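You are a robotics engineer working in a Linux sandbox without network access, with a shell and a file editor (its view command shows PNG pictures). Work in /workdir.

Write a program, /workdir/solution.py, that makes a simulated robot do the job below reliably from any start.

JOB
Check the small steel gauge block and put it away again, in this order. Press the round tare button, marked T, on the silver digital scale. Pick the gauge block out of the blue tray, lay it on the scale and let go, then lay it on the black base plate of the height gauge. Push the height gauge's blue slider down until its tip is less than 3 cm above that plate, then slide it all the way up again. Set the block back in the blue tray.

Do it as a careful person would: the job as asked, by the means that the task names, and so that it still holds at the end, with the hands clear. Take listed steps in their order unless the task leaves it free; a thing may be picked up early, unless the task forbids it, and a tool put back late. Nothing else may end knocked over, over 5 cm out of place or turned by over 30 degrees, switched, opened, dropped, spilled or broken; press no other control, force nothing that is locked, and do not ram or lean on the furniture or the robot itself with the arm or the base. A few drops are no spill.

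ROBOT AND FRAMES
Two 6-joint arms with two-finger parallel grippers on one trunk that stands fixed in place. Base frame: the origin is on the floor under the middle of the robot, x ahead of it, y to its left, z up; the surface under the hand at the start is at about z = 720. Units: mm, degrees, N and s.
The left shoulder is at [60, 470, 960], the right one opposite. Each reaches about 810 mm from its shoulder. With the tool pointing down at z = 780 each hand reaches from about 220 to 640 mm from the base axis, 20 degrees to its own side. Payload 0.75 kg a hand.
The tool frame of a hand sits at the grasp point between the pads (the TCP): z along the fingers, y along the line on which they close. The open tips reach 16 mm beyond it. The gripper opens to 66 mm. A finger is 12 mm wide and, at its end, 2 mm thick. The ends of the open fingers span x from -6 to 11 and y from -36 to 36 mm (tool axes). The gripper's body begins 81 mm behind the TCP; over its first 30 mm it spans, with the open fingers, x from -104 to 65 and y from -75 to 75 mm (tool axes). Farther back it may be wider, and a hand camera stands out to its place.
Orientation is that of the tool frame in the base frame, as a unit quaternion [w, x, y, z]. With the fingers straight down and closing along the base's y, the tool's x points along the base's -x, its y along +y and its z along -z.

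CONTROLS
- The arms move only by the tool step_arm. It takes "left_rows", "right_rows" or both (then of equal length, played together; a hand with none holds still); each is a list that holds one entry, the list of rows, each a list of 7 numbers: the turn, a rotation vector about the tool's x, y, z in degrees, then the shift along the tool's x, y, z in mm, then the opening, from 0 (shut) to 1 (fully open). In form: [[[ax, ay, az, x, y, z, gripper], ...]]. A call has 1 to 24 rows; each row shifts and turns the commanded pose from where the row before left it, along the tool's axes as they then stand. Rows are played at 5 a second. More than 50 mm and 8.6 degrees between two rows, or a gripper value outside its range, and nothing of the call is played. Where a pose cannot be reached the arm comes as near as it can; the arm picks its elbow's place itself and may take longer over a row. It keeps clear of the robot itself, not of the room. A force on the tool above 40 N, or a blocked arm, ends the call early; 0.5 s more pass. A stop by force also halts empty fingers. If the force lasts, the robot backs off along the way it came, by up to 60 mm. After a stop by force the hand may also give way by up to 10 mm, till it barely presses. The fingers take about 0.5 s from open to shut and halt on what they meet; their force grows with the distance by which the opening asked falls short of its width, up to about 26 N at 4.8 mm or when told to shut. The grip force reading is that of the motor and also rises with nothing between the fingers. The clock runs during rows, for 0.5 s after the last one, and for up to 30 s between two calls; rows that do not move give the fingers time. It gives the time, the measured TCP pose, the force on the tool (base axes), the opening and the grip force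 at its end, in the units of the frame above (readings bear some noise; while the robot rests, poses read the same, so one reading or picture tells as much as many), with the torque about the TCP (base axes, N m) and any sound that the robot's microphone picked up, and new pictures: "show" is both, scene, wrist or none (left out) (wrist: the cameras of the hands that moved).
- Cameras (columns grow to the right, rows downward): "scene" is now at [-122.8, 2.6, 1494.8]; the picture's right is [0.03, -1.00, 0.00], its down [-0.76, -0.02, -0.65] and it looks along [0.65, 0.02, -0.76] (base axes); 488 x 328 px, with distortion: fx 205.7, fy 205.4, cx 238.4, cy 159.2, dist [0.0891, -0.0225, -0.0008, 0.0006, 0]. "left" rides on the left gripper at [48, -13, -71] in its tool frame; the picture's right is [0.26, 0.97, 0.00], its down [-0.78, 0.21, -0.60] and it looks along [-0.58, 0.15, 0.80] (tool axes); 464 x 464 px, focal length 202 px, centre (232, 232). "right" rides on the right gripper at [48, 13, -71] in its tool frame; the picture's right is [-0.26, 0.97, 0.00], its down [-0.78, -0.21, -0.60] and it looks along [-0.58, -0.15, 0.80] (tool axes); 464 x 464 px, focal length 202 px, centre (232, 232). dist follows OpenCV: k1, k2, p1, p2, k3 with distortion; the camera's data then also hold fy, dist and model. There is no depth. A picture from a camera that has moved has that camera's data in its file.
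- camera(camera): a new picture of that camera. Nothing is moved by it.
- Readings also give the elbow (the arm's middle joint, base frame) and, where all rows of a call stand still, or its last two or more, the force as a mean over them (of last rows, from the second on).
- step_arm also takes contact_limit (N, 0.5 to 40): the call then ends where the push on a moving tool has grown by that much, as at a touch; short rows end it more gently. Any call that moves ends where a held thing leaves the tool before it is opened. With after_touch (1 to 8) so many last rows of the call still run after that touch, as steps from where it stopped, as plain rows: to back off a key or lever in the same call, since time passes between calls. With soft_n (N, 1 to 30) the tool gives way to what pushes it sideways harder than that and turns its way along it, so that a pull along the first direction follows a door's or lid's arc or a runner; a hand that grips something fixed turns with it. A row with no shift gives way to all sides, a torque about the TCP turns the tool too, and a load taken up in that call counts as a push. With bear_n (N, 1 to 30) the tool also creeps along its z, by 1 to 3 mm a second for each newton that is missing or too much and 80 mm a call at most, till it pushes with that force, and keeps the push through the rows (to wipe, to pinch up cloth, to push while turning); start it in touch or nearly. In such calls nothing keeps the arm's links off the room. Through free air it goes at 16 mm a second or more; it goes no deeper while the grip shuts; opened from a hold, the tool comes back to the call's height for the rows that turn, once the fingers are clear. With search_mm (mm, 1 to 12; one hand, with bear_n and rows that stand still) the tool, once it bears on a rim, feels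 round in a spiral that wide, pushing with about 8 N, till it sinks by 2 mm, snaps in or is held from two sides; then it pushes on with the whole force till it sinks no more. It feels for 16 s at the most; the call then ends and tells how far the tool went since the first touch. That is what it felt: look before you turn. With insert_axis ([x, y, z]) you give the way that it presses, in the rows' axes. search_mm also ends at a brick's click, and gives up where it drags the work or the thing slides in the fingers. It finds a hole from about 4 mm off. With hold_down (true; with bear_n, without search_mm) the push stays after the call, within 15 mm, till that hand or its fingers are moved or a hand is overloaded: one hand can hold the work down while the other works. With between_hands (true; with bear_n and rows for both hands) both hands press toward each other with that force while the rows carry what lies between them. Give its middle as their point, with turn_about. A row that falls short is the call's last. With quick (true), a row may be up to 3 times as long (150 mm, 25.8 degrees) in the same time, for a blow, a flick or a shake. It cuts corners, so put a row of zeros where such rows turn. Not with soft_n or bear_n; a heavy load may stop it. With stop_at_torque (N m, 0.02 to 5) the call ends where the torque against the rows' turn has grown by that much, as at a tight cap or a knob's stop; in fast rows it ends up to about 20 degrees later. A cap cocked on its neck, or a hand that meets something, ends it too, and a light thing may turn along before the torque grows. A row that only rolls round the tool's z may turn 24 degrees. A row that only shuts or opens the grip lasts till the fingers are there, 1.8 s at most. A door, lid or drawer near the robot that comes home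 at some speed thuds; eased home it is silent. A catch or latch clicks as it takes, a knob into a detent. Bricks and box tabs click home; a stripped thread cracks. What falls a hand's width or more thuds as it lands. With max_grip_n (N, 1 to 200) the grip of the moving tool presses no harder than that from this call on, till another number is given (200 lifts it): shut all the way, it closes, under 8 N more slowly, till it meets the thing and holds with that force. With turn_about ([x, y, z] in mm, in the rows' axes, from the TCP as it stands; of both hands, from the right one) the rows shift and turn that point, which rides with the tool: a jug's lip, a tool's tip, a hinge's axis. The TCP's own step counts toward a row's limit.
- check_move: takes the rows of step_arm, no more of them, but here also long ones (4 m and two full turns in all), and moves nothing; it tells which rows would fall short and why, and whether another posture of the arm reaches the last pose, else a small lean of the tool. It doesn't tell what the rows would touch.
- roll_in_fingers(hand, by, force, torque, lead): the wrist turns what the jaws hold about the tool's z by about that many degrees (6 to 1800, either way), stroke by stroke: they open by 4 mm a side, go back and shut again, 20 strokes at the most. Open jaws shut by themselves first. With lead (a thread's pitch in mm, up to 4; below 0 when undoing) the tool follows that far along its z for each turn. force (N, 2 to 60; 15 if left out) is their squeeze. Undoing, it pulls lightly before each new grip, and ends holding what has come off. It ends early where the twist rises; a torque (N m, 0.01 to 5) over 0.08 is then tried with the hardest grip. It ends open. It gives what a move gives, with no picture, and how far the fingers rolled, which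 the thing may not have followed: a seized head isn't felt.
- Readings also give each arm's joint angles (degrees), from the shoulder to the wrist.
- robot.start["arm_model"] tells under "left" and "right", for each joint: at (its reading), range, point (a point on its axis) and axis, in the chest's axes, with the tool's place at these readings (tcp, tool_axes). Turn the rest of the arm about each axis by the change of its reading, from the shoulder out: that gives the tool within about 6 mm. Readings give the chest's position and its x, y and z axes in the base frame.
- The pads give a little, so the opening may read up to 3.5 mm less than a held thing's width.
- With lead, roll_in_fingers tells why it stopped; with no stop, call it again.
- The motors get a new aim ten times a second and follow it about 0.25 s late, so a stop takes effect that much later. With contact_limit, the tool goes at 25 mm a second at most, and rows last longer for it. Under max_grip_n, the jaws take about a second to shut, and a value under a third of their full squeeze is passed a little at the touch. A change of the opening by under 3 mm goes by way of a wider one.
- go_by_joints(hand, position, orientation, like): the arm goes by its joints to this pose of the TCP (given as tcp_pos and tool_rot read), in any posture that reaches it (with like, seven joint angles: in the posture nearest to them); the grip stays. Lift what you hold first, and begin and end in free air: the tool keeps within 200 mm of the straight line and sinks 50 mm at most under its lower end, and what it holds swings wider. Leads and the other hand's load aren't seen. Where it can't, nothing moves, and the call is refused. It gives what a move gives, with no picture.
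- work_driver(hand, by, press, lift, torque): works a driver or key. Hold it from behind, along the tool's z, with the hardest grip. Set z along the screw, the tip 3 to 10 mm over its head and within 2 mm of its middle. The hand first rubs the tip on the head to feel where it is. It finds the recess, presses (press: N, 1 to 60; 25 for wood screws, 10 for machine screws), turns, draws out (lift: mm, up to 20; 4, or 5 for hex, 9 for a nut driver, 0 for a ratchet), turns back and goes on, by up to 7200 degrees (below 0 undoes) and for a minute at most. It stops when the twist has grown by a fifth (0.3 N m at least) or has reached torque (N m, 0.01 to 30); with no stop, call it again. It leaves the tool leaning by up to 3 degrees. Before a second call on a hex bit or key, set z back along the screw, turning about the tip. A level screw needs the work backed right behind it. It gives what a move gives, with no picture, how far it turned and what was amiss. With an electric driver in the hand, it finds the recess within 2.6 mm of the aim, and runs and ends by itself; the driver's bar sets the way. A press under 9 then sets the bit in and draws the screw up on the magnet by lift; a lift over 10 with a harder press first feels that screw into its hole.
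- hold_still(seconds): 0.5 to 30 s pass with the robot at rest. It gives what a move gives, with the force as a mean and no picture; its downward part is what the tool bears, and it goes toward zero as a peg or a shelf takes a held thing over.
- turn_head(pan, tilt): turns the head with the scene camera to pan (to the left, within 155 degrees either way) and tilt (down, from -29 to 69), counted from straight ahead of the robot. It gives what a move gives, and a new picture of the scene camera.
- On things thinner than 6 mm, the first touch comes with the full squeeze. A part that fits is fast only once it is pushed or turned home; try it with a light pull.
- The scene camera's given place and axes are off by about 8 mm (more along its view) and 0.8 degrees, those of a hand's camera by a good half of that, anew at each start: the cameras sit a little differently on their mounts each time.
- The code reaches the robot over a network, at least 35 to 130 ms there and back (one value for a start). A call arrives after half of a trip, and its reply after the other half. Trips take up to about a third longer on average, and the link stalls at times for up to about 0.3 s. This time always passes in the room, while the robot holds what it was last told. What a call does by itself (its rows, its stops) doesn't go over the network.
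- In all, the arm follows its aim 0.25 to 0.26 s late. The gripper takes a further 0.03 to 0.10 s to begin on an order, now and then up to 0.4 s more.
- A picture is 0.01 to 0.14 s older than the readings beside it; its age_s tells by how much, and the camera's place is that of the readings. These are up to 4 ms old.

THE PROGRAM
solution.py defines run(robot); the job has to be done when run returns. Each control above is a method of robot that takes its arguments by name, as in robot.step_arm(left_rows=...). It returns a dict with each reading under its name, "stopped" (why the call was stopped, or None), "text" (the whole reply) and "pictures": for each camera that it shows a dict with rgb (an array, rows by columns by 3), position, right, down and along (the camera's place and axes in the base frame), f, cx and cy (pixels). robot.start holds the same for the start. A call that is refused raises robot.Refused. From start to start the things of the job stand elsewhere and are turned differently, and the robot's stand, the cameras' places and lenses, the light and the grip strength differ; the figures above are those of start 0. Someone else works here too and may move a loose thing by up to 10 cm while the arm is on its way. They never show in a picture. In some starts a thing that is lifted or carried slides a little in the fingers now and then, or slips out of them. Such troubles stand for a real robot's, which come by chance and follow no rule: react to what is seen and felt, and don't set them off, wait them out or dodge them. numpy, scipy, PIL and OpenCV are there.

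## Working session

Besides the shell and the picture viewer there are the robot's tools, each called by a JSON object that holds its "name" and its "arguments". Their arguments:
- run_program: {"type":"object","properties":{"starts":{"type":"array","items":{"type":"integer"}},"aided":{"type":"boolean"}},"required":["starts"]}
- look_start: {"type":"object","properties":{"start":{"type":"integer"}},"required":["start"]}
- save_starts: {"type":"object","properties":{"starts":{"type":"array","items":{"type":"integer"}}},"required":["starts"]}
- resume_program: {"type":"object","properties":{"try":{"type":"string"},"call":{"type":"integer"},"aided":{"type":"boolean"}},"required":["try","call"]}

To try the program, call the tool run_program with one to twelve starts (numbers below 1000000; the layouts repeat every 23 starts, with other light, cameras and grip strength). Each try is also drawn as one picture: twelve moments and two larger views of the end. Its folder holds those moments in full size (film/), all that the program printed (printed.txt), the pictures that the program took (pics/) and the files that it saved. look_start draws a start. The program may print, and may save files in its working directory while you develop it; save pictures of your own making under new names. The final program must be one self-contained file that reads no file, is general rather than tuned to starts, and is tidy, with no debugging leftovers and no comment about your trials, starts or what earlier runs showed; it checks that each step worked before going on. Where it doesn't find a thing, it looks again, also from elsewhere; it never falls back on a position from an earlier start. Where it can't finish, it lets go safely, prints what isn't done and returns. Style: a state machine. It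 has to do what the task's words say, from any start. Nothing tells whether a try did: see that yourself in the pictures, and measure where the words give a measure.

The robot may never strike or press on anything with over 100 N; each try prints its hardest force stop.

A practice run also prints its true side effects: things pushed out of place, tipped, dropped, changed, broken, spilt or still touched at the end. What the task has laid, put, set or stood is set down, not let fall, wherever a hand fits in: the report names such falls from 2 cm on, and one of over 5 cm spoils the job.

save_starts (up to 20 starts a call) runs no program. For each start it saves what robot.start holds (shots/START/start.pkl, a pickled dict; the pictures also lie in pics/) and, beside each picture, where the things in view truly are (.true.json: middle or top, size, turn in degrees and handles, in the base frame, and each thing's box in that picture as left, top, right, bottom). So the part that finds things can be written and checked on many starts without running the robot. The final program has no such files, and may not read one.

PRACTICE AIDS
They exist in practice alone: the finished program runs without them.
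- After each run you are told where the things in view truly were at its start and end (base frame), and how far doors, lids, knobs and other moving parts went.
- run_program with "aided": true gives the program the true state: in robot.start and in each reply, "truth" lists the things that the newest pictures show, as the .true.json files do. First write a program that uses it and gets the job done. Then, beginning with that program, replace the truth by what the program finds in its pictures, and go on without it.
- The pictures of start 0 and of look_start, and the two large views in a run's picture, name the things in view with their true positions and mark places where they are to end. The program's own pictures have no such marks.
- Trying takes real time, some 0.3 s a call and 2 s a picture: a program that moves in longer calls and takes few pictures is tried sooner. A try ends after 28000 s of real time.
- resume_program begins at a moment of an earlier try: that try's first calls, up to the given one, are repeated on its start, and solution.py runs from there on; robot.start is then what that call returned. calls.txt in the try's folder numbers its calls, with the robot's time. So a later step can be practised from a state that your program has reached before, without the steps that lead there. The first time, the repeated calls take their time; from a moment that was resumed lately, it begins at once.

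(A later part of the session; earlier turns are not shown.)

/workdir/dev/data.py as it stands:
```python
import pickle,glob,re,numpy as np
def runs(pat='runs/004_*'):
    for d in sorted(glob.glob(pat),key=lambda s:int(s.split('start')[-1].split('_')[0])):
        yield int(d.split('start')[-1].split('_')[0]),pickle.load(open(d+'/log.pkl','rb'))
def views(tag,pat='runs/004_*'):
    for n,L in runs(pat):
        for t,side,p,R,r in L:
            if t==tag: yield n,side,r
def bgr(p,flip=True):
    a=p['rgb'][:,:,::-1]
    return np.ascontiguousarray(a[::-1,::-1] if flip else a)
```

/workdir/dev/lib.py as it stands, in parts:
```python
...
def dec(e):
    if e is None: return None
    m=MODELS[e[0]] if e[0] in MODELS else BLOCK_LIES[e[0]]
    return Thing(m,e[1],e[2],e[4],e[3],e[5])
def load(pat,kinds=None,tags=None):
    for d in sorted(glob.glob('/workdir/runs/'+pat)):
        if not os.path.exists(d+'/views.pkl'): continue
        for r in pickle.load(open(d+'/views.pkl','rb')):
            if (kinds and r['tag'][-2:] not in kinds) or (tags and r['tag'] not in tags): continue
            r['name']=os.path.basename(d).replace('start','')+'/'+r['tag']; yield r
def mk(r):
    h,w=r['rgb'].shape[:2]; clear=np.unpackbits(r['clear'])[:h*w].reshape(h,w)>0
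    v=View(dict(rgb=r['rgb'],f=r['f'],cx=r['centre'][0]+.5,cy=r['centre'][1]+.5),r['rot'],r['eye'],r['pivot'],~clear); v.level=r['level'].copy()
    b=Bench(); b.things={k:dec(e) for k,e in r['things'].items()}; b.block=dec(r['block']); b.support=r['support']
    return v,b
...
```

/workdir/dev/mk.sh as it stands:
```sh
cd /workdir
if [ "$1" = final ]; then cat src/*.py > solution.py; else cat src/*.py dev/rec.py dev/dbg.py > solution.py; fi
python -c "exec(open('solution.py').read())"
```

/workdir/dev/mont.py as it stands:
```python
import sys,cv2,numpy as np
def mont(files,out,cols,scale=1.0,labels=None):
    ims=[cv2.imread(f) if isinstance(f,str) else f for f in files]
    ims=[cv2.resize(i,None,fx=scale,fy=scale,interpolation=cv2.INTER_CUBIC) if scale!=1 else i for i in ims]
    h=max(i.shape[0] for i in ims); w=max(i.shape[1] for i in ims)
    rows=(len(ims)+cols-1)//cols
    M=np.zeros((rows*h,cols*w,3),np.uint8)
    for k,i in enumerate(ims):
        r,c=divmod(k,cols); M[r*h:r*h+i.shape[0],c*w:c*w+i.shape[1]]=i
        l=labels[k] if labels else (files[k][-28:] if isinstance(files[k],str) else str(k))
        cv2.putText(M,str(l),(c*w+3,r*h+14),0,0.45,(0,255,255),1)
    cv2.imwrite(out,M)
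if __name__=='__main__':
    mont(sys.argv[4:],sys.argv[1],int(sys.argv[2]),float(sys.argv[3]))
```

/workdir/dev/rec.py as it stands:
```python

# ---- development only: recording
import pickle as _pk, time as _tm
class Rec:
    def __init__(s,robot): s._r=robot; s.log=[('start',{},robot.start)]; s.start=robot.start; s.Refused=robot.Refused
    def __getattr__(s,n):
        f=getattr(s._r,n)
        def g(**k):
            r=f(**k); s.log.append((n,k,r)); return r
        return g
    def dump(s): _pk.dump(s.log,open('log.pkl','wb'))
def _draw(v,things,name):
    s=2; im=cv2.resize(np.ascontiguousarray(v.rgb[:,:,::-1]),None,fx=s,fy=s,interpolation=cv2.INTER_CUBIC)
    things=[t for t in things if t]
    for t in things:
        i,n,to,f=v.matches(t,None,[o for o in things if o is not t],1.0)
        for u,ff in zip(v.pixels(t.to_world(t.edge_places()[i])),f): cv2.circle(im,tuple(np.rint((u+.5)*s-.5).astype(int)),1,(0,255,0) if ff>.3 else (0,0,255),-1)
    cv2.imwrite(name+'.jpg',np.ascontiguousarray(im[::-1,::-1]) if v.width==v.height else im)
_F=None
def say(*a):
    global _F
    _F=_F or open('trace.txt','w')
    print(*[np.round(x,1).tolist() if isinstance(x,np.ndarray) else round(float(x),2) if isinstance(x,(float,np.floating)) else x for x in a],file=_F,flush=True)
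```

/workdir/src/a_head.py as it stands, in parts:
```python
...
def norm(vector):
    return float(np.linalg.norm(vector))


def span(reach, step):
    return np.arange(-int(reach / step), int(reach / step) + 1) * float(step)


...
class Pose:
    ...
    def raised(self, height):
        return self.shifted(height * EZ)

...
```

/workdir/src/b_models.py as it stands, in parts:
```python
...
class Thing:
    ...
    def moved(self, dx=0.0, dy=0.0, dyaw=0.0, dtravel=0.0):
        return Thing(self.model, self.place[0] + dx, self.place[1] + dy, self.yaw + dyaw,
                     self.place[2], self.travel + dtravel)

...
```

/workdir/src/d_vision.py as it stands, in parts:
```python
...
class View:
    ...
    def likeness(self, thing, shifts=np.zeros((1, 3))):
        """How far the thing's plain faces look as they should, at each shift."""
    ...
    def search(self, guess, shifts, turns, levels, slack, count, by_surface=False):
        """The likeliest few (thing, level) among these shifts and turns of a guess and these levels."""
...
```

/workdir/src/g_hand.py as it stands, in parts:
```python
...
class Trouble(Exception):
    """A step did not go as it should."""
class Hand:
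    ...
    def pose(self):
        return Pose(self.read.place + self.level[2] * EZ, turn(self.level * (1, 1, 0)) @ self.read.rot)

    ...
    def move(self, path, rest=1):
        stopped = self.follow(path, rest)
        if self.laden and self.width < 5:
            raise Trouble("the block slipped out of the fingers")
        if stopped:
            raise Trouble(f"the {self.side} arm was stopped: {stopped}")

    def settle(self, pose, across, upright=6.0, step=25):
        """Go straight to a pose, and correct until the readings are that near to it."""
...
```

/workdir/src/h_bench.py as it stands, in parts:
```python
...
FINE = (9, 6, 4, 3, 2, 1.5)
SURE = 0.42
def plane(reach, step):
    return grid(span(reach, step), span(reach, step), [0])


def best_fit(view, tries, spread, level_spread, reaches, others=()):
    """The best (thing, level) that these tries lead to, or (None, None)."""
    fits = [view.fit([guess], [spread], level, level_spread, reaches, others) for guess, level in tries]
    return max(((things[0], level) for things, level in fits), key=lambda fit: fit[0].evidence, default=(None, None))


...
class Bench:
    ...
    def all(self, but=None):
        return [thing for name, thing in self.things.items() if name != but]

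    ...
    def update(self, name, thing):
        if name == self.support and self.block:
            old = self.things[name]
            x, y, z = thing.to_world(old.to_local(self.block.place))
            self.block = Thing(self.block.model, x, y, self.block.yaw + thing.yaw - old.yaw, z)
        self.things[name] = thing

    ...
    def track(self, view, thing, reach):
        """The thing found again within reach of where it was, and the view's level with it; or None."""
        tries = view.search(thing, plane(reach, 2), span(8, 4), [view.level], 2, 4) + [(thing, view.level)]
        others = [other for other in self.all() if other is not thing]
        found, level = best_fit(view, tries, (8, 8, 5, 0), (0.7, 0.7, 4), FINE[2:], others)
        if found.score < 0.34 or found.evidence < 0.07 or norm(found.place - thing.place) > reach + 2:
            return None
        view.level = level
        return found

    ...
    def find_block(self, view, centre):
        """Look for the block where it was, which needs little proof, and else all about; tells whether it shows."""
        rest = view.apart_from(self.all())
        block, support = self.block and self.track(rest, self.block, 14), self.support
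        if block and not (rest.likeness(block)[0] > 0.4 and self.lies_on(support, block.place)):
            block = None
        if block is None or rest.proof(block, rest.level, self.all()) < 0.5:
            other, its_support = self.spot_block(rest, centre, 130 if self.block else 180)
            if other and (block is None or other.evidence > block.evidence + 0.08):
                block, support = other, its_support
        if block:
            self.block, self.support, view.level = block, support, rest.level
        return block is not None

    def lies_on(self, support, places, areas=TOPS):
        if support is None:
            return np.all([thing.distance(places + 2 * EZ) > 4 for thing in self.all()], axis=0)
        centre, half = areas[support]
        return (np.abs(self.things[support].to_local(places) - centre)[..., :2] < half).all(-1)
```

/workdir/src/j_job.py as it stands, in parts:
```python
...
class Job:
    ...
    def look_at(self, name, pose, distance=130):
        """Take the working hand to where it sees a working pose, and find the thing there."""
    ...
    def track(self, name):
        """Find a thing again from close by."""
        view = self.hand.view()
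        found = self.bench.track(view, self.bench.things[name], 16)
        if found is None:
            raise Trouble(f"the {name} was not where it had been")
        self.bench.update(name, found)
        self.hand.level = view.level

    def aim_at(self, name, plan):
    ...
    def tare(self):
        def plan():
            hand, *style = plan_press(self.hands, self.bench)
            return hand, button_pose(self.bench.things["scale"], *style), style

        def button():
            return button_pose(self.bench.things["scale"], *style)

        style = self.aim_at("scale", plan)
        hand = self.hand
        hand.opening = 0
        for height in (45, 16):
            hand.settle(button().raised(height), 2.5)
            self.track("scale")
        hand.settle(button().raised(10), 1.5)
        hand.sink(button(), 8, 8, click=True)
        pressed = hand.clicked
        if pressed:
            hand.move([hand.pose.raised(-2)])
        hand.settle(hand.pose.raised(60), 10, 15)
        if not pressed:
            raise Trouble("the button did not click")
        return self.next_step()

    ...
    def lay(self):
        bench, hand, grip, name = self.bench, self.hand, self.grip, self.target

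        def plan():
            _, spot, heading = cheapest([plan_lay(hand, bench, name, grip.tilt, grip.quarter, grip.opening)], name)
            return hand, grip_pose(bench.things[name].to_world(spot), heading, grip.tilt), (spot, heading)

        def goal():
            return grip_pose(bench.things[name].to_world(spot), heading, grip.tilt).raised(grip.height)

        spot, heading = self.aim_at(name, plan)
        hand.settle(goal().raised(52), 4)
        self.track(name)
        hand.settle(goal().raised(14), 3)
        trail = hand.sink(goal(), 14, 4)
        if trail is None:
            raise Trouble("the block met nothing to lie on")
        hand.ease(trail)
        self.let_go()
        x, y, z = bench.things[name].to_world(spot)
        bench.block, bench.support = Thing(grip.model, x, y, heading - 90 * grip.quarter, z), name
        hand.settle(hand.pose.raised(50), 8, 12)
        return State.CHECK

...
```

View /workdir/v/m.jpg

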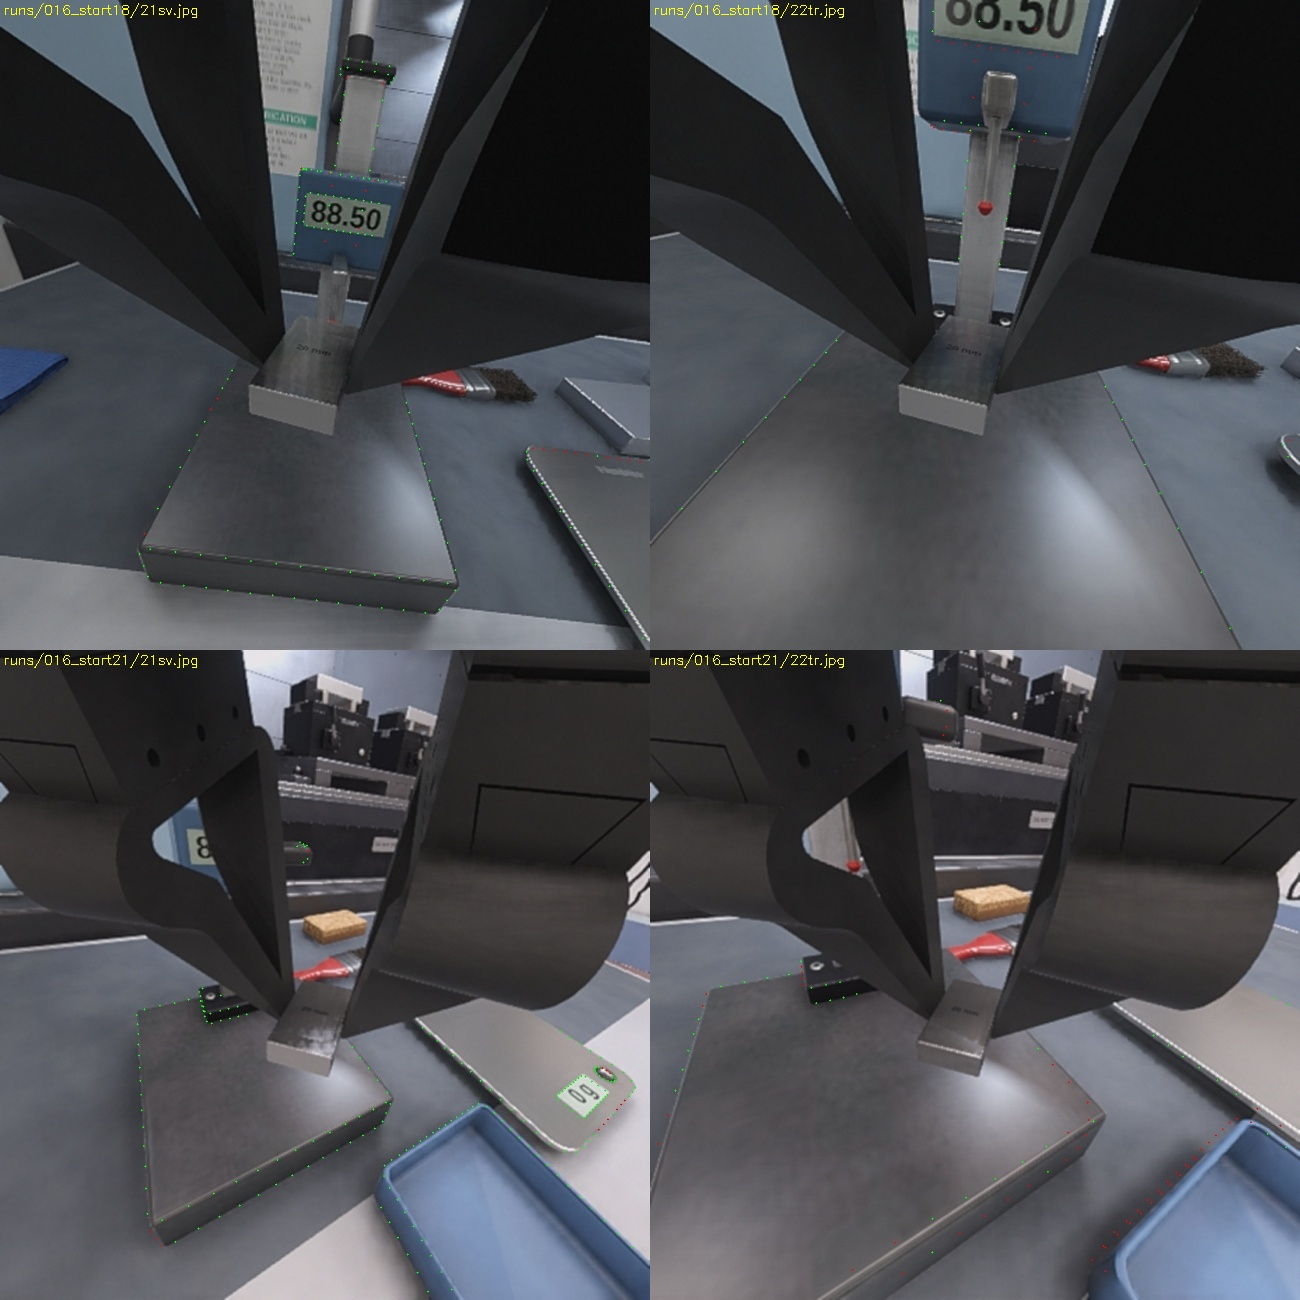

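```bash
cd /workdir; cat > dev/t9.py <<'E'
from lib import *
for r in load(sys.argv[1],['tr']):
    v,b=mk(r); g=dec(r['args'][0]); name=r['args'][0][0]; thing=b.things[name]
    out=[]
    for sh in [(0,0),(35,0),(-35,0),(0,35),(0,-35),(50,50),(-60,40)]:
        t=thing.moved(*sh)
        tries=v.search(t,plane(16,2),span(8,4),[v.level],2,4)+[(t,v.level)]
        f,l=best_fit(v,tries,(8,8,5,0),(0.7,0.7,4),FINE[2:],b.all(but=name))
        out.append(f'{f.score:.2f}/{f.seen:.2f}/{f.evidence:.3f}/{norm(f.place-t.place):.0f}')
    print(r['name'],name,r['result'] is not None,*out,flush=True)
E
cd dev; OMP_NUM_THREADS=1 timeout 550 python t9.py '016_start1[3589]' > /tmp/a.txt & OMP_NUM_THREADS=1 timeout 550 python t9.py '016_start2[12]' > /tmp/b.txt; wait; cat /tmp/a.txt /tmp/b.txt
```

```text
016_13/05tr scale True 0.71/0.62/0.345/2 0.22/0.47/0.020/9 0.21/0.49/0.012/1 0.38/0.45/0.098/9 0.31/0.58/0.076/18 0.16/0.51/-0.013/19 0.10/0.18/-0.015/15
016_13/06tr scale True 0.66/0.52/0.262/1 0.24/0.36/0.023/12 0.19/0.42/0.004/2 0.36/0.38/0.075/5 0.35/0.47/0.084/17 0.13/0.40/-0.022/14 0.12/0.13/-0.006/21
016_13/20tr scale True 0.72/0.23/0.149/2 0.46/0.33/0.104/16 0.55/0.22/0.100/11 0.18/0.22/0.003/18 0.09/0.22/-0.021/0 0.13/0.16/-0.005/16 0.08/0.20/-0.020/15
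016_13/28tr gauge True 0.55/0.27/0.115/2 0.28/0.28/0.034/21 0.38/0.22/0.056/22 0.36/0.30/0.063/9 0.31/0.15/0.029/2 0.16/0.31/-0.007/16 0.28/0.19/0.026/23
016_13/42tr tray True 0.62/0.24/0.124/1 0.42/0.28/0.078/20 0.44/0.22/0.072/2 0.04/0.23/-0.035/17 0.21/0.22/0.010/9 0.00/0.35/-0.070/15 0.00/0.21/-0.040/19
016_15/05tr scale True 0.73/0.57/0.332/4 0.31/0.41/0.057/14 0.24/0.72/0.039/5 0.30/0.40/0.052/15 0.25/0.66/0.046/17 0.10/0.03/0.001/20 0.08/0.51/-0.056/24
016_15/06tr scale True 0.70/0.31/0.186/2 0.46/0.16/0.060/3 0.20/0.62/0.010/1 0.29/0.14/0.024/13 0.16/0.60/-0.020/13 0.00/0.00/0.000/0 0.08/0.47/-0.055/19
016_15/14tr scale True 0.66/0.29/0.164/5 0.27/0.44/0.041/17 0.46/0.21/0.072/16 0.18/0.21/0.004/14 0.09/0.21/-0.019/17 0.13/0.27/-0.014/8 0.13/0.18/-0.008/11
016_15/22tr gauge True 0.52/0.18/0.080/5 0.33/0.22/0.042/20 0.36/0.13/0.035/18 0.31/0.18/0.032/12 0.26/0.15/0.020/24 0.14/0.30/-0.013/18 0.23/0.16/0.014/6
016_15/36tr tray True 0.61/0.30/0.147/8 0.19/0.27/0.004/10 0.13/0.27/-0.015/8 0.32/0.41/0.061/19 0.42/0.23/0.068/17 0.07/0.29/-0.035/20 0.05/0.34/-0.051/17
016_18/05tr scale True 0.68/0.52/0.277/4 0.27/0.16/0.022/7 0.24/0.64/0.035/9 0.31/0.43/0.059/15 0.24/0.57/0.033/16 0.12/0.01/0.004/20 0.09/0.61/-0.066/20
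016_18/06tr scale True 0.67/0.37/0.197/1 0.30/0.20/0.032/21 0.21/0.56/0.011/2 0.32/0.21/0.039/16 0.24/0.41/0.025/14 0.00/0.00/0.000/0 0.05/0.13/-0.017/16
016_18/14tr scale True 0.70/0.46/0.261/2 0.26/0.62/0.050/12 0.52/0.20/0.083/9 0.24/0.46/0.029/18 0.26/0.45/0.038/15 0.15/0.43/-0.015/16 0.08/0.12/-0.011/18
016_18/22tr gauge False 0.46/0.13/0.053/6 0.17/0.27/-0.001/9 0.32/0.11/0.025/2 0.20/0.18/0.008/12 0.24/0.15/0.015/3 0.16/0.35/-0.009/19 0.17/0.13/0.003/14
016_18/24tr gauge False 0.47/0.13/0.054/7 0.20/0.22/0.007/16 0.27/0.11/0.019/6 0.18/0.18/0.005/14 0.23/0.15/0.013/6 0.16/0.31/-0.008/18 0.16/0.13/0.001/18
016_18/26tr gauge False 0.46/0.13/0.053/8 0.17/0.28/-0.003/2 0.33/0.10/0.026/5 0.18/0.18/0.004/19 0.20/0.16/0.008/5 0.13/0.31/-0.017/20 0.17/0.12/0.003/15
016_18/28tr gauge False 0.47/0.14/0.056/8 0.17/0.28/-0.001/2 0.32/0.10/0.024/5 0.20/0.18/0.008/16 0.22/0.14/0.012/19 0.15/0.28/-0.007/25 0.16/0.11/0.002/14
016_18/30tr gauge False 0.47/0.13/0.054/7 0.17/0.28/-0.003/2 0.32/0.09/0.024/6 0.19/0.18/0.005/15 0.22/0.14/0.011/7 0.14/0.26/-0.012/7 0.15/0.11/0.000/9
016_18/32tr gauge False 0.46/0.13/0.052/8 0.23/0.21/0.015/19 0.29/0.09/0.020/8 0.18/0.18/0.004/14 0.23/0.16/0.014/6 0.19/0.34/0.003/19 0.18/0.13/0.004/20
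016_18/34tr gauge False 0.48/0.13/0.054/8 0.24/0.22/0.019/15 0.33/0.10/0.025/6 0.18/0.18/0.004/16 0.19/0.14/0.007/6 0.14/0.29/-0.012/5 0.14/0.11/-0.001/13
016_19/05tr scale True 0.68/0.53/0.280/1 0.14/0.34/-0.016/15 0.20/0.42/0.009/11 0.44/0.36/0.104/17 0.42/0.43/0.113/17 0.10/0.48/-0.044/10 0.13/0.22/-0.011/13
016_19/06tr scale True 0.67/0.49/0.259/0 0.18/0.36/-0.001/11 0.16/0.48/-0.014/15 0.45/0.34/0.104/15 0.43/0.40/0.108/17 0.16/0.43/-0.013/13 0.12/0.23/-0.012/20
016_19/14tr scale True 0.73/0.37/0.223/1 0.30/0.47/0.062/9 0.53/0.21/0.091/18 0.18/0.19/0.004/10 0.15/0.38/-0.012/7 0.14/0.17/-0.004/18 0.05/0.13/-0.018/2
016_19/22tr gauge True 0.53/0.17/0.078/1 0.30/0.19/0.032/22 0.30/0.16/0.028/21 0.27/0.27/0.028/12 0.30/0.09/0.021/1 0.10/0.40/-0.037/18 0.16/0.18/-0.000/10
016_19/36tr tray True 0.60/0.29/0.139/1 0.62/0.22/0.118/15 0.36/0.39/0.079/18 0.01/0.17/-0.033/14 0.10/0.29/-0.024/15 0.01/0.18/-0.035/20 0.00/0.29/-0.058/1
016_21/05tr scale True 0.69/0.60/0.324/0 0.30/0.47/0.058/16 0.24/0.73/0.040/2 0.32/0.36/0.057/7 0.27/0.65/0.054/18 0.05/0.01/0.001/19 0.08/0.58/-0.065/20
016_21/06tr scale True 0.72/0.47/0.274/1 0.38/0.32/0.072/16 0.24/0.62/0.035/12 0.42/0.11/0.041/12 0.21/0.54/0.013/13 0.00/0.00/0.000/0 0.07/0.49/-0.060/19
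016_21/14tr scale True 0.67/0.40/0.217/2 0.25/0.43/0.031/18 0.43/0.21/0.067/13 0.26/0.22/0.024/4 0.14/0.38/-0.015/16 0.21/0.22/0.011/1 0.04/0.10/-0.014/16
016_21/22tr gauge False 0.52/0.13/0.062/4 0.11/0.12/-0.006/3 0.25/0.14/0.017/17 0.25/0.11/0.016/14 0.27/0.20/0.024/2 0.02/0.09/-0.015/11 0.09/0.11/-0.008/15
016_21/24tr gauge False 0.54/0.13/0.064/3 0.16/0.14/0.000/21 0.26/0.15/0.019/16 0.30/0.11/0.024/16 0.30/0.15/0.027/18 0.02/0.08/-0.014/16 0.09/0.11/-0.009/14
016_21/26tr gauge False 0.54/0.12/0.063/2 0.15/0.13/-0.001/19 0.26/0.13/0.018/19 0.33/0.11/0.028/18 0.28/0.20/0.028/3 0.02/0.08/-0.014/14 0.08/0.11/-0.010/15
016_21/28tr gauge False 0.52/0.12/0.059/2 0.14/0.11/-0.001/7 0.26/0.14/0.019/17 0.32/0.11/0.026/14 0.29/0.19/0.029/2 0.03/0.08/-0.013/14 0.08/0.11/-0.010/14
016_21/30tr gauge False 0.55/0.12/0.064/2 0.17/0.12/0.003/10 0.25/0.14/0.016/17 0.32/0.12/0.027/18 0.30/0.20/0.031/2 0.02/0.09/-0.015/14 0.09/0.11/-0.009/15
016_21/32tr gauge False 0.54/0.13/0.064/2 0.17/0.14/0.003/19 0.24/0.14/0.016/18 0.32/0.12/0.026/19 0.29/0.16/0.026/16 0.01/0.08/-0.016/14 0.08/0.11/-0.009/16
016_21/34tr gauge False 0.54/0.13/0.065/2 0.18/0.14/0.005/19 0.27/0.15/0.021/18 0.32/0.12/0.027/18 0.28/0.20/0.028/2 0.02/0.09/-0.014/16 0.09/0.11/-0.008/14
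016_22/05tr scale True 0.73/0.55/0.320/1 0.33/0.42/0.066/17 0.24/0.71/0.040/3 0.31/0.29/0.045/7 0.24/0.60/0.035/19 0.00/0.00/0.000/0 0.07/0.47/-0.058/20
016_22/06tr scale True 0.69/0.37/0.208/0 0.36/0.23/0.050/17 0.21/0.62/0.015/2 0.26/0.21/0.024/22 0.15/0.54/-0.023/3 0.00/0.00/0.000/0 0.08/0.33/-0.036/18
016_22/14tr scale True 0.69/0.63/0.338/3 0.28/0.71/0.065/8 0.37/0.39/0.081/13 0.25/0.56/0.038/17 0.27/0.70/0.060/16 0.11/0.56/-0.045/16 0.17/0.18/0.002/19
016_22/22tr gauge True 0.51/0.24/0.094/2 0.29/0.29/0.039/19 0.43/0.22/0.068/26 0.22/0.28/0.013/19 0.28/0.21/0.029/15 0.16/0.35/-0.007/18 0.24/0.15/0.016/15
016_22/36tr tray True 0.62/0.21/0.112/4 0.41/0.30/0.081/20 0.62/0.21/0.112/14 0.00/0.17/-0.035/0 0.05/0.20/-0.027/19 0.00/0.29/-0.057/19 0.00/0.17/-0.035/16
```

```bash
cd /workdir; for s in 18 19 13; do echo == $s; awk '/== tare/,/== pick/' runs/016_start$s/trace.txt | tail -12 | cut -c1-190; done; awk '/== slide_down/,/== pick/' runs/016_start19/trace.txt | cut -c1-170; cat dev/sum.py; ls runs/016_start19
```

```text
== 18
   #16 r 43.0 1 [383.2, -128.5, 766.0] miss [-2.5, -1.2, -2.1] F [-8.0, -8.9, 0.1] w 0.1 22.3 j 35.8
   #17 r 43.9 1 [384.6, -127.4, 766.4] miss [-1.1, -0.1, -1.7] F [-4.8, -5.4, 1.1] w 0.1 21.8 j 35.8
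   #18 r 44.9 1 [387.0, -125.8, 767.4] miss [1.3, 1.5, 5.1] F [-8.4, -9.0, 5.3] w 0.1 21.8 j 35.8
   #19 r 45.9 1 [388.7, -126.0, 765.3] miss [3.0, 1.3, 2.5] F [-2.5, -3.2, 4.4] w 0.1 21.6 j 36.1
   #20 r 46.8 1 [385.6, -126.6, 761.7] miss [-0.1, 0.7, -0.0] F [-8.4, -8.8, 4.3] w 0.1 21.7 j 36.5
   #21 r 47.8 1 [385.5, -127.5, 759.5] miss [-0.2, -0.2, 0.3] F [-9.9, -10.4, 4.4] w 0.1 21.7 j 36.8
   #22 r 48.9 1 [386.1, -126.9, 758.5] miss [0.4, 0.4, 1.5] F [-1.1, -1.1, 6.4] w 0.1 21.5 j 37.0 heard: click
  sink 1.8 miss [0.4, 0.4, 0.4]
   #23 r 49.8 1 [387.6, -125.2, 758.3] miss [1.5, 1.7, 1.8] F [1.0, 2.5, 7.2] w 0.1 21.7 j 37.1
   #24 r 51.1 3 [381.3, -132.6, 795.3] miss [-6.3, -7.4, -23.0] F [-1.9, -1.0, -9.5] w 0.1 21.8 j 32.1
   #25 r 52.1 1 [387.4, -125.1, 819.7] miss [-0.2, 0.1, 1.4] F [-3.1, -2.1, -8.2] w 0.1 22.2 j 29.6
== pick 2 call 25
== 19
   #12 l 37.0 2 [388.5, 29.0, 775.0] miss [1.6, 0.1, 1.0] F [-1.7, 0.5, 4.8] w 0.2 23.9 j 47.9
   #13 l 37.9 0 [388.2, 29.3, 773.7] miss  F [-3.9, 4.5, 3.7] w 0.2 23.2 j 48.0
  06tr OK scale 0.67 0.49 [469.9, 88.8, 720.0] -0.74 0.0 lv [-1.9, 1.9, 3.0]  0.8s
   #14 l 39.8 1 [387.1, 28.8, 769.8] miss [0.7, -0.2, 1.8] F [2.2, -4.3, 6.0] w 0.2 23.2 j 48.2
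   #15 l 40.8 1 [386.6, 29.6, 763.5] miss [0.2, 0.6, -0.4] F [1.9, -2.4, 5.7] w 0.2 23.6 j 48.8
   #16 l 41.8 1 [386.6, 29.4, 760.6] miss [0.2, 0.4, -0.2] F [2.8, -3.1, 4.5] w 0.2 23.5 j 49.0
   #17 l 42.8 1 [386.3, 29.6, 757.9] miss [-0.1, 0.6, -0.2] F [-7.1, 12.1, 4.9] w 0.2 23.3 j 49.4 heard: click
  sink 0 miss [-0.1, 0.6, -0.1]
   #18 l 43.8 1 [386.0, 29.4, 756.7] miss [-0.3, -0.2, 0.8] F [-6.7, 10.2, 6.1] w 0.2 23.2 j 49.5
   #19 l 45.2 3 [380.5, 37.2, 789.7] miss [-5.5, 7.8, -27.0] F [-0.5, 2.0, -9.3] w 0.2 23.8 j 45.9
   #20 l 46.4 2 [384.3, 28.9, 815.8] miss [-1.7, -0.5, -0.9] F [-0.3, -1.7, -7.8] w 0.2 23.7 j 43.3
== pick 2 call 20
== 13
  06tr OK scale 0.66 0.52 [476.1, 152.5, 720.0] -3.07 0.0 lv [-2.6, -1.3, 1.0]  1.0s
   #12 l 37.3 1 [392.6, 95.0, 768.6] miss [0.8, -2.4, 1.5] F [-3.5, 1.5, 4.8] w 0.1 23.0 j 41.1
   #13 l 38.2 1 [392.4, 96.1, 764.6] miss [0.6, -1.3, 1.3] F [-3.1, 1.6, 5.1] w 0.1 22.9 j 41.6
   #14 l 39.2 1 [393.0, 96.3, 762.7] miss [1.2, -1.1, 1.4] F [2.0, -3.7, 5.6] w 0.1 23.0 j 41.8
   #15 l 40.1 1 [392.3, 97.3, 760.6] miss [0.5, -0.1, 0.4] F [3.7, -3.8, 5.6] w 0.1 23.3 j 41.9
   #16 l 41.1 1 [391.7, 98.9, 757.6] miss [-0.1, 1.5, -0.5] F [-4.1, 4.2, 3.9] w 0.1 23.1 j 42.2
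   #17 l 42.0 1 [391.6, 97.8, 756.4] miss [-0.2, 0.4, 1.3] F [1.9, -0.5, 7.0] w 0.1 23.2 j 42.4 heard: click
  sink 1.3 miss [-0.2, 0.4, -1.7]
   #18 l 43.0 1 [392.1, 97.8, 756.0] miss [0.5, 0.0, 1.6] F [0.2, 0.6, 10.4] w 0.1 22.8 j 42.4
   #19 l 44.3 3 [385.8, 105.6, 788.5] miss [-6.3, 7.8, -27.5] F [-1.8, 2.4, -9.5] w 0.1 23.2 j 38.6
   #20 l 45.5 2 [391.8, 97.9, 815.2] miss [-0.3, 0.1, -0.8] F [-2.7, 2.6, -9.4] w 0.1 22.7 j 35.9
== pick 2 call 20
== slide_down 4 call 91
  plan_fork left Fork(bearing=50, tilt=70, roll=90) 1.4s
   #92 l 177.6 12 [526.3, 213.7, 964.7] miss [-0.3, 2.0, 6.9] F [-13.1, 16.5, 1.4] w 66.0 0.0 j 42.9
   #93 l 178.4 0 [526.1, 212.9, 965.2] miss  F [-12.4, 16.9, 1.0] w 66.0 0.0 j 43.0
  25sv OK gauge 0.59 0.58 [549.1, 363.5, 720.0] -1.09 2.11 lv [-0.8, 3.1, -5.6]  1.4s
   #94 l 180.6 0 [526.1, 212.9, 958.6] miss  F [-12.8, 15.7, 0.8] w 66.0 0.1 j 43.2
  26sl OK gauge 0.59 0.58 [549.3, 363.7, 720.0] -1.04 2.14 lv [-0.7, 3.1, -5.8]  0.8s
   #95 l 182.9 3 [572.4, 255.1, 937.2] miss [1.1, -3.4, 3.7] F [1.0, -3.3, 5.4] w 50.0 0.1 j 45.0
   #96 l 183.9 1 [571.4, 259.2, 929.4] miss [0.1, 0.7, -4.1] F [5.6, -6.1, 2.4] w 50.0 0.0 j 45.0
   #97 l 184.9 1 [571.3, 259.5, 929.1] miss [-0.0, 1.0, -4.4] F [1.8, -2.9, 0.7] w 50.0 0.1 j 45.0
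   #98 l 185.9 1 [570.3, 259.8, 928.4] miss [-1.0, 1.3, -5.1] F [-8.9, 8.6, -3.3] w 50.0 0.1 j 45.0
   #99 l 186.9 1 [571.1, 259.3, 930.6] miss [-0.2, 0.8, -2.9] F [-6.3, 7.0, -4.4] w 50.0 0.0 j 45.0
   #100 l 187.7 0 [571.2, 259.2, 930.9] miss  F [-6.1, 6.4, -4.0] w 50.0 0.1 j 45.0
  27sl OK gauge 0.62 0.55 [549.0, 363.3, 720.0] -1.52 2.11 lv [-0.9, 2.7, -5.8]  1.2s
   #101 l 190.1 1 [584.8, 273.4, 930.3] miss [-0.3, -1.5, 5.0] F [10.2, -10.1, -1.6] w 50.0 0.0 j 44.9
   #102 l 191.1 1 [584.6, 275.2, 925.3] miss [-0.5, 0.3, -0.0] F [11.0, -10.2, -1.6] w 50.0 0.0 j 44.9
   #103 l 191.8 0 [584.7, 275.6, 925.3] miss  F [3.2, -3.2, -1.9] w 50.0 0.1 j 44.9
  28sl OK gauge 0.63 0.54 [548.3, 362.6, 720.0] -1.53 1.52 lv [-1.1, 2.7, -5.0]  1.3s
   #104 l 194.6 3 [598.1, 290.8, 924.8] miss [-1.2, -0.2, 7.2] F [-15.6, 10.7, 3.7] w 50.0 0.0 j 45.3
   #105 l 195.6 1 [600.3, 290.5, 919.4] miss [1.0, -0.5, 1.8] F [-15.2, 10.9, 3.2] w 50.0 0.1 j 46.2
   #106 l 196.8 2 [607.3, 299.2, 914.4] miss [0.5, -0.3, 0.9] F [-11.3, 7.1, 4.5] w 50.0 0.0 j 46.7
   #107 l 198.4 0 [607.7, 299.4, 912.9] miss  F [-14.2, 11.4, 4.0] w 30.2 0.1 j 47.0
   #108 l 199.9 3 [607.9, 300.0, 899.5] miss [1.1, 0.5, 4.7] F [-11.0, 7.6, 6.4] w 29.9 0.4 j 48.6
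   #109 l 201.5 4 [607.0, 300.8, 876.9] miss [0.2, 1.3, 0.8] F [-4.7, 2.6, 5.8] w 30.0 1.3 j 51.0
   #110 l 202.9 3 [606.5, 300.8, 856.1] miss [-0.3, 1.3, -1.3] F [-14.0, 11.7, 6.9] w 30.0 0.8 j 53.3
   #111 l 204.3 3 [606.9, 300.4, 837.1] miss [0.1, 0.9, -1.6] F [-14.5, 11.7, 6.5] w 30.0 1.0 j 55.9
   #112 l 205.3 1 [607.9, 297.3, 836.5] miss [1.1, -2.2, -2.2] F [1.6, -0.9, 2.9] w 29.9 0.2 j 55.9
   #113 l 206.9 0 [607.9, 297.2, 835.9] miss  F [5.3, -3.0, 0.8] w 66.0 0.0 j 55.9
   #114 l 207.7 0 [607.8, 297.2, 835.6] miss  F [3.8, -3.1, 1.6] w 66.0 0.0 j 55.9
  29sl OK gauge 0.6 0.42 [549.2, 362.6, 720.0] -1.98 74.65 lv [-0.9, 2.4, -5.9]  1.1s
== slide_up 5 call 114
   #115 l 210.5 0 [607.6, 297.2, 834.3] miss  F [-7.4, 7.4, 4.5] w 29.9 0.4 j 55.9
   #116 l 211.7 2 [605.9, 298.3, 832.4] miss [-1.3, -0.8, -11.4] F [15.1, -11.8, -7.4] w 30.0 0.7 j 55.9
   #117 l 212.9 2 [605.0, 299.3, 835.1] miss [-2.2, 0.2, -8.7] F [4.6, -3.4, -8.3] w 29.9 0.1 j 55.3
   #118 l 214.1 2 [605.9, 299.3, 840.6] miss [-1.3, 0.2, -3.2] F [17.2, -15.2, -12.8] w 30.5 1.4 j 54.7
   #119 l 215.5 3 [605.0, 298.1, 852.6] miss [-2.1, -0.8, -5.6] F [14.5, -13.0, -13.4] w 31.3 3.5 j 54.6
   #120 l 217.1 4 [605.8, 297.1, 870.8] miss [-1.2, -1.7, -1.8] F [8.7, -12.1, -13.8] w 31.3 3.5 j 54.6
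   #121 l 218.6 3 [606.0, 297.7, 887.3] miss [-0.9, -1.0, 0.3] F [-1.2, -3.6, -11.8] w 31.3 3.4 j 54.5
   #122 l 220.0 3 [606.6, 297.9, 900.1] miss [-0.3, -0.8, -1.4] F [1.3, -6.2, -13.2] w 31.3 3.0 j 54.5
   #123 l 221.4 3 [606.8, 297.9, 916.2] miss [-0.1, -0.7, 0.3] F [3.0, -7.8, -12.9] w 31.3 2.8 j 54.5
   #124 l 222.4 1 [606.5, 298.1, 919.7] miss [-0.4, -0.6, -1.0] F [11.5, -13.2, -14.6] w 31.4 4.5 j 54.4
   #125 l 223.4 1 [606.6, 298.0, 920.3] miss [-0.3, -0.7, -3.3] F [-11.8, 5.0, -13.0] w 33.0 8.8 j 54.4
   #126 l 224.4 1 [606.6, 298.2, 920.4] miss [0.0, 0.2, 6.1] F [-9.8, 3.7, -10.7] w 32.9 9.1 j 54.4
   #127 l 225.4 1 [606.6, 298.4, 920.3] miss [0.0, 0.2, 5.9] F [-13.0, 7.0, -7.8] w 32.5 8.3 j 54.5
   #128 l 226.4 1 [606.8, 298.3, 919.9] miss [0.2, -0.1, 5.6] F [-15.8, 7.9, -2.9] w 32.0 5.9 j 54.8
   #129 l 228.0 0 [609.8, 302.2, 928.7] miss  F [-8.5, 3.6, -0.5] w 65.9 0.1 j 54.8
   #130 l 229.4 3 [606.3, 297.2, 925.0] miss [4.1, 3.7, 13.7] F [-1.1, 1.0, 4.1] w 65.9 0.1 j 54.9
   #131 l 230.8 3 [597.9, 287.8, 911.2] miss [1.0, 0.3, 0.2] F [2.5, -0.3, 3.9] w 65.9 0.1 j 55.7
   #132 l 232.1 2 [590.9, 280.5, 909.9] miss [0.0, -0.3, -0.7] F [4.0, -1.7, 2.8] w 65.9 0.1 j 55.8
   #133 l 233.3 2 [581.6, 272.5, 907.4] miss [-1.2, 0.6, -2.6] F [-3.3, 5.1, 5.0] w 65.9 0.0 j 56.1
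   #134 l 234.7 3 [566.1, 254.7, 908.0] miss [-0.7, 0.6, -1.0] F [-13.6, 13.7, 6.3] w 65.9 0.0 j 56.1
   #135 l 235.5 0 [566.1, 254.6, 908.1] miss  F [-10.9, 12.4, 6.4] w 65.9 0.0 j 56.2
  30sl OK gauge 0.59 0.47 [550.4, 360.3, 720.0] -2.65 0.9 lv [-0.8, 3.1, -4.9]  0.9s
== pick 6 call 135
import sys,glob,re,numpy as np
for d in sorted(glob.glob(f'/workdir/runs/{sys.argv[1]}_*'),key=lambda s:int(s.split('start')[-1])):
    try: T=open(d+'/trace.txt').read().split('\n')
    except Exception: print(d,'no trace'); continue
    out=[];st='';mx={};t=0
    for l in T:
        if l.startswith('=='):
            st=l.split()[1]
            if st not in('recover',): out.append('|'+{'slide_down':'DN','slide_up':'UP','seek_block':'seek'}.get(st,st))
        elif l.startswith('!!'): out.append('!!'+l[3:50]+'!!')
        elif (m:=re.match(r'\s+(\d+)(\w\w) (OK|FAIL)(?: (\S+) (\S+))?',l)):
            ok=m[3]=='OK'
            if not ok: out.append(f'{m[1]}{m[2]}X')
            elif len(sys.argv)>2 or float(m[5])<0.5 or (m[4] in '12'): out.append(f'{m[1]}{m[2]}{"" if m[4] not in "12" else "L"+m[4]}{m[5][1:4]}')
        elif (m:=re.match(r'\s+sink (\S+) miss \[(.*)\]',l)): out.append('s%+.0f'%eval(m[2])[2]+('n' if m[1]=='None' else ''))
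        elif (m:=re.search(r'#\d+ . (\S+) .*F \[(.*?)\]',l)):
            t=float(m[1]); F=np.linalg.norm(eval(m[2]))
            if F>34: out.append(f'F{F:.0f}')
            if 'heard' in l and 'click' not in l: out.append(l[l.index('heard'):][:30])
    print(d.split('/')[-1],f'{t:.0f}s',' '.join(out)[:900])
01ov.jpg
02ov.jpg
03ov.jpg
04sv.jpg
05tr.jpg
06tr.jpg
07sv.jpg
08fb.jpg
09sv.jpg
10fb.jpg
11fb.jpg
12fb.jpg
13sv.jpg
14tr.jpg
15sv.jpg
16fb.jpg
17sv.jpg
18fb.jpg
19fb.jpg
20fb.jpg
21sv.jpg
22tr.jpg
23sv.jpg
24fb.jpg
25sv.jpg
26sl.jpg
27sl.jpg
28sl.jpg
29sl.jpg
30sl.jpg
31sv.jpg
32fb.jpg
33fb.jpg
34fb.jpg
35sv.jpg
36tr.jpg
37sv.jpg
38fb.jpg
calls.txt
film
film.png
log.pkl
pics
printed.txt
solution.py
trace.txt
views.pkl
```

```bash
cd /workdir; cat > /tmp/e1.py <<'E'
import sys; sys.path.insert(0,'dev'); from ed import *
sub('h_bench',"found.score < 0.34 or found.evidence < 0.07 or","found.score < 0.34 or found.evidence < 0.04 or")
sub('h_bench',"if block and not (rest.likeness(block)[0] > 0.4 and self.lies_on(support, block.place)):",
 "if block and not (block.evidence > 0.07 and rest.likeness(block)[0] > 0.4 and self.lies_on(support, block.place)):")
sub('j_job','''        """Find a thing again from close by."""
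        view = self.hand.view()
        found = self.bench.track(view, self.bench.things[name], 16)
        if found is None:
            raise Trouble(f"the {name} was not where it had been")
        self.bench.update(name, found)
        self.hand.level = view.level
''','''        """Find a thing again from close by; tells whether it shows there."""
        view = self.hand.view()
        found = self.bench.track(view, self.bench.things[name], 16)
        if found is None or found.score < SURE:
            return False
        self.bench.update(name, found)
        self.hand.level = view.level
        return True
''')
sub('j_job','''            self.track("scale")
''','''            if not self.track("scale"):
                raise Trouble("the scale was not where it had been")
''')
sub('j_job','''        self.track(name)
        hand.settle(goal().raised(14), 3)
''','''        if not self.track(name):
            before = goal()
            self.look_at(name, before)
            if norm(goal().place - before.place) > 15:
                raise Trouble(f"the {name} has moved")
            hand.settle(goal().raised(52), 4)
        hand.settle(goal().raised(14), 3)
''')
sub('j_job',"hand.move([hand.pose.raised(-2)])","hand.move([hand.pose.raised(-3.5)])")
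E
python /tmp/e1.py && sh dev/mk.sh
```

```text
(no output)
```

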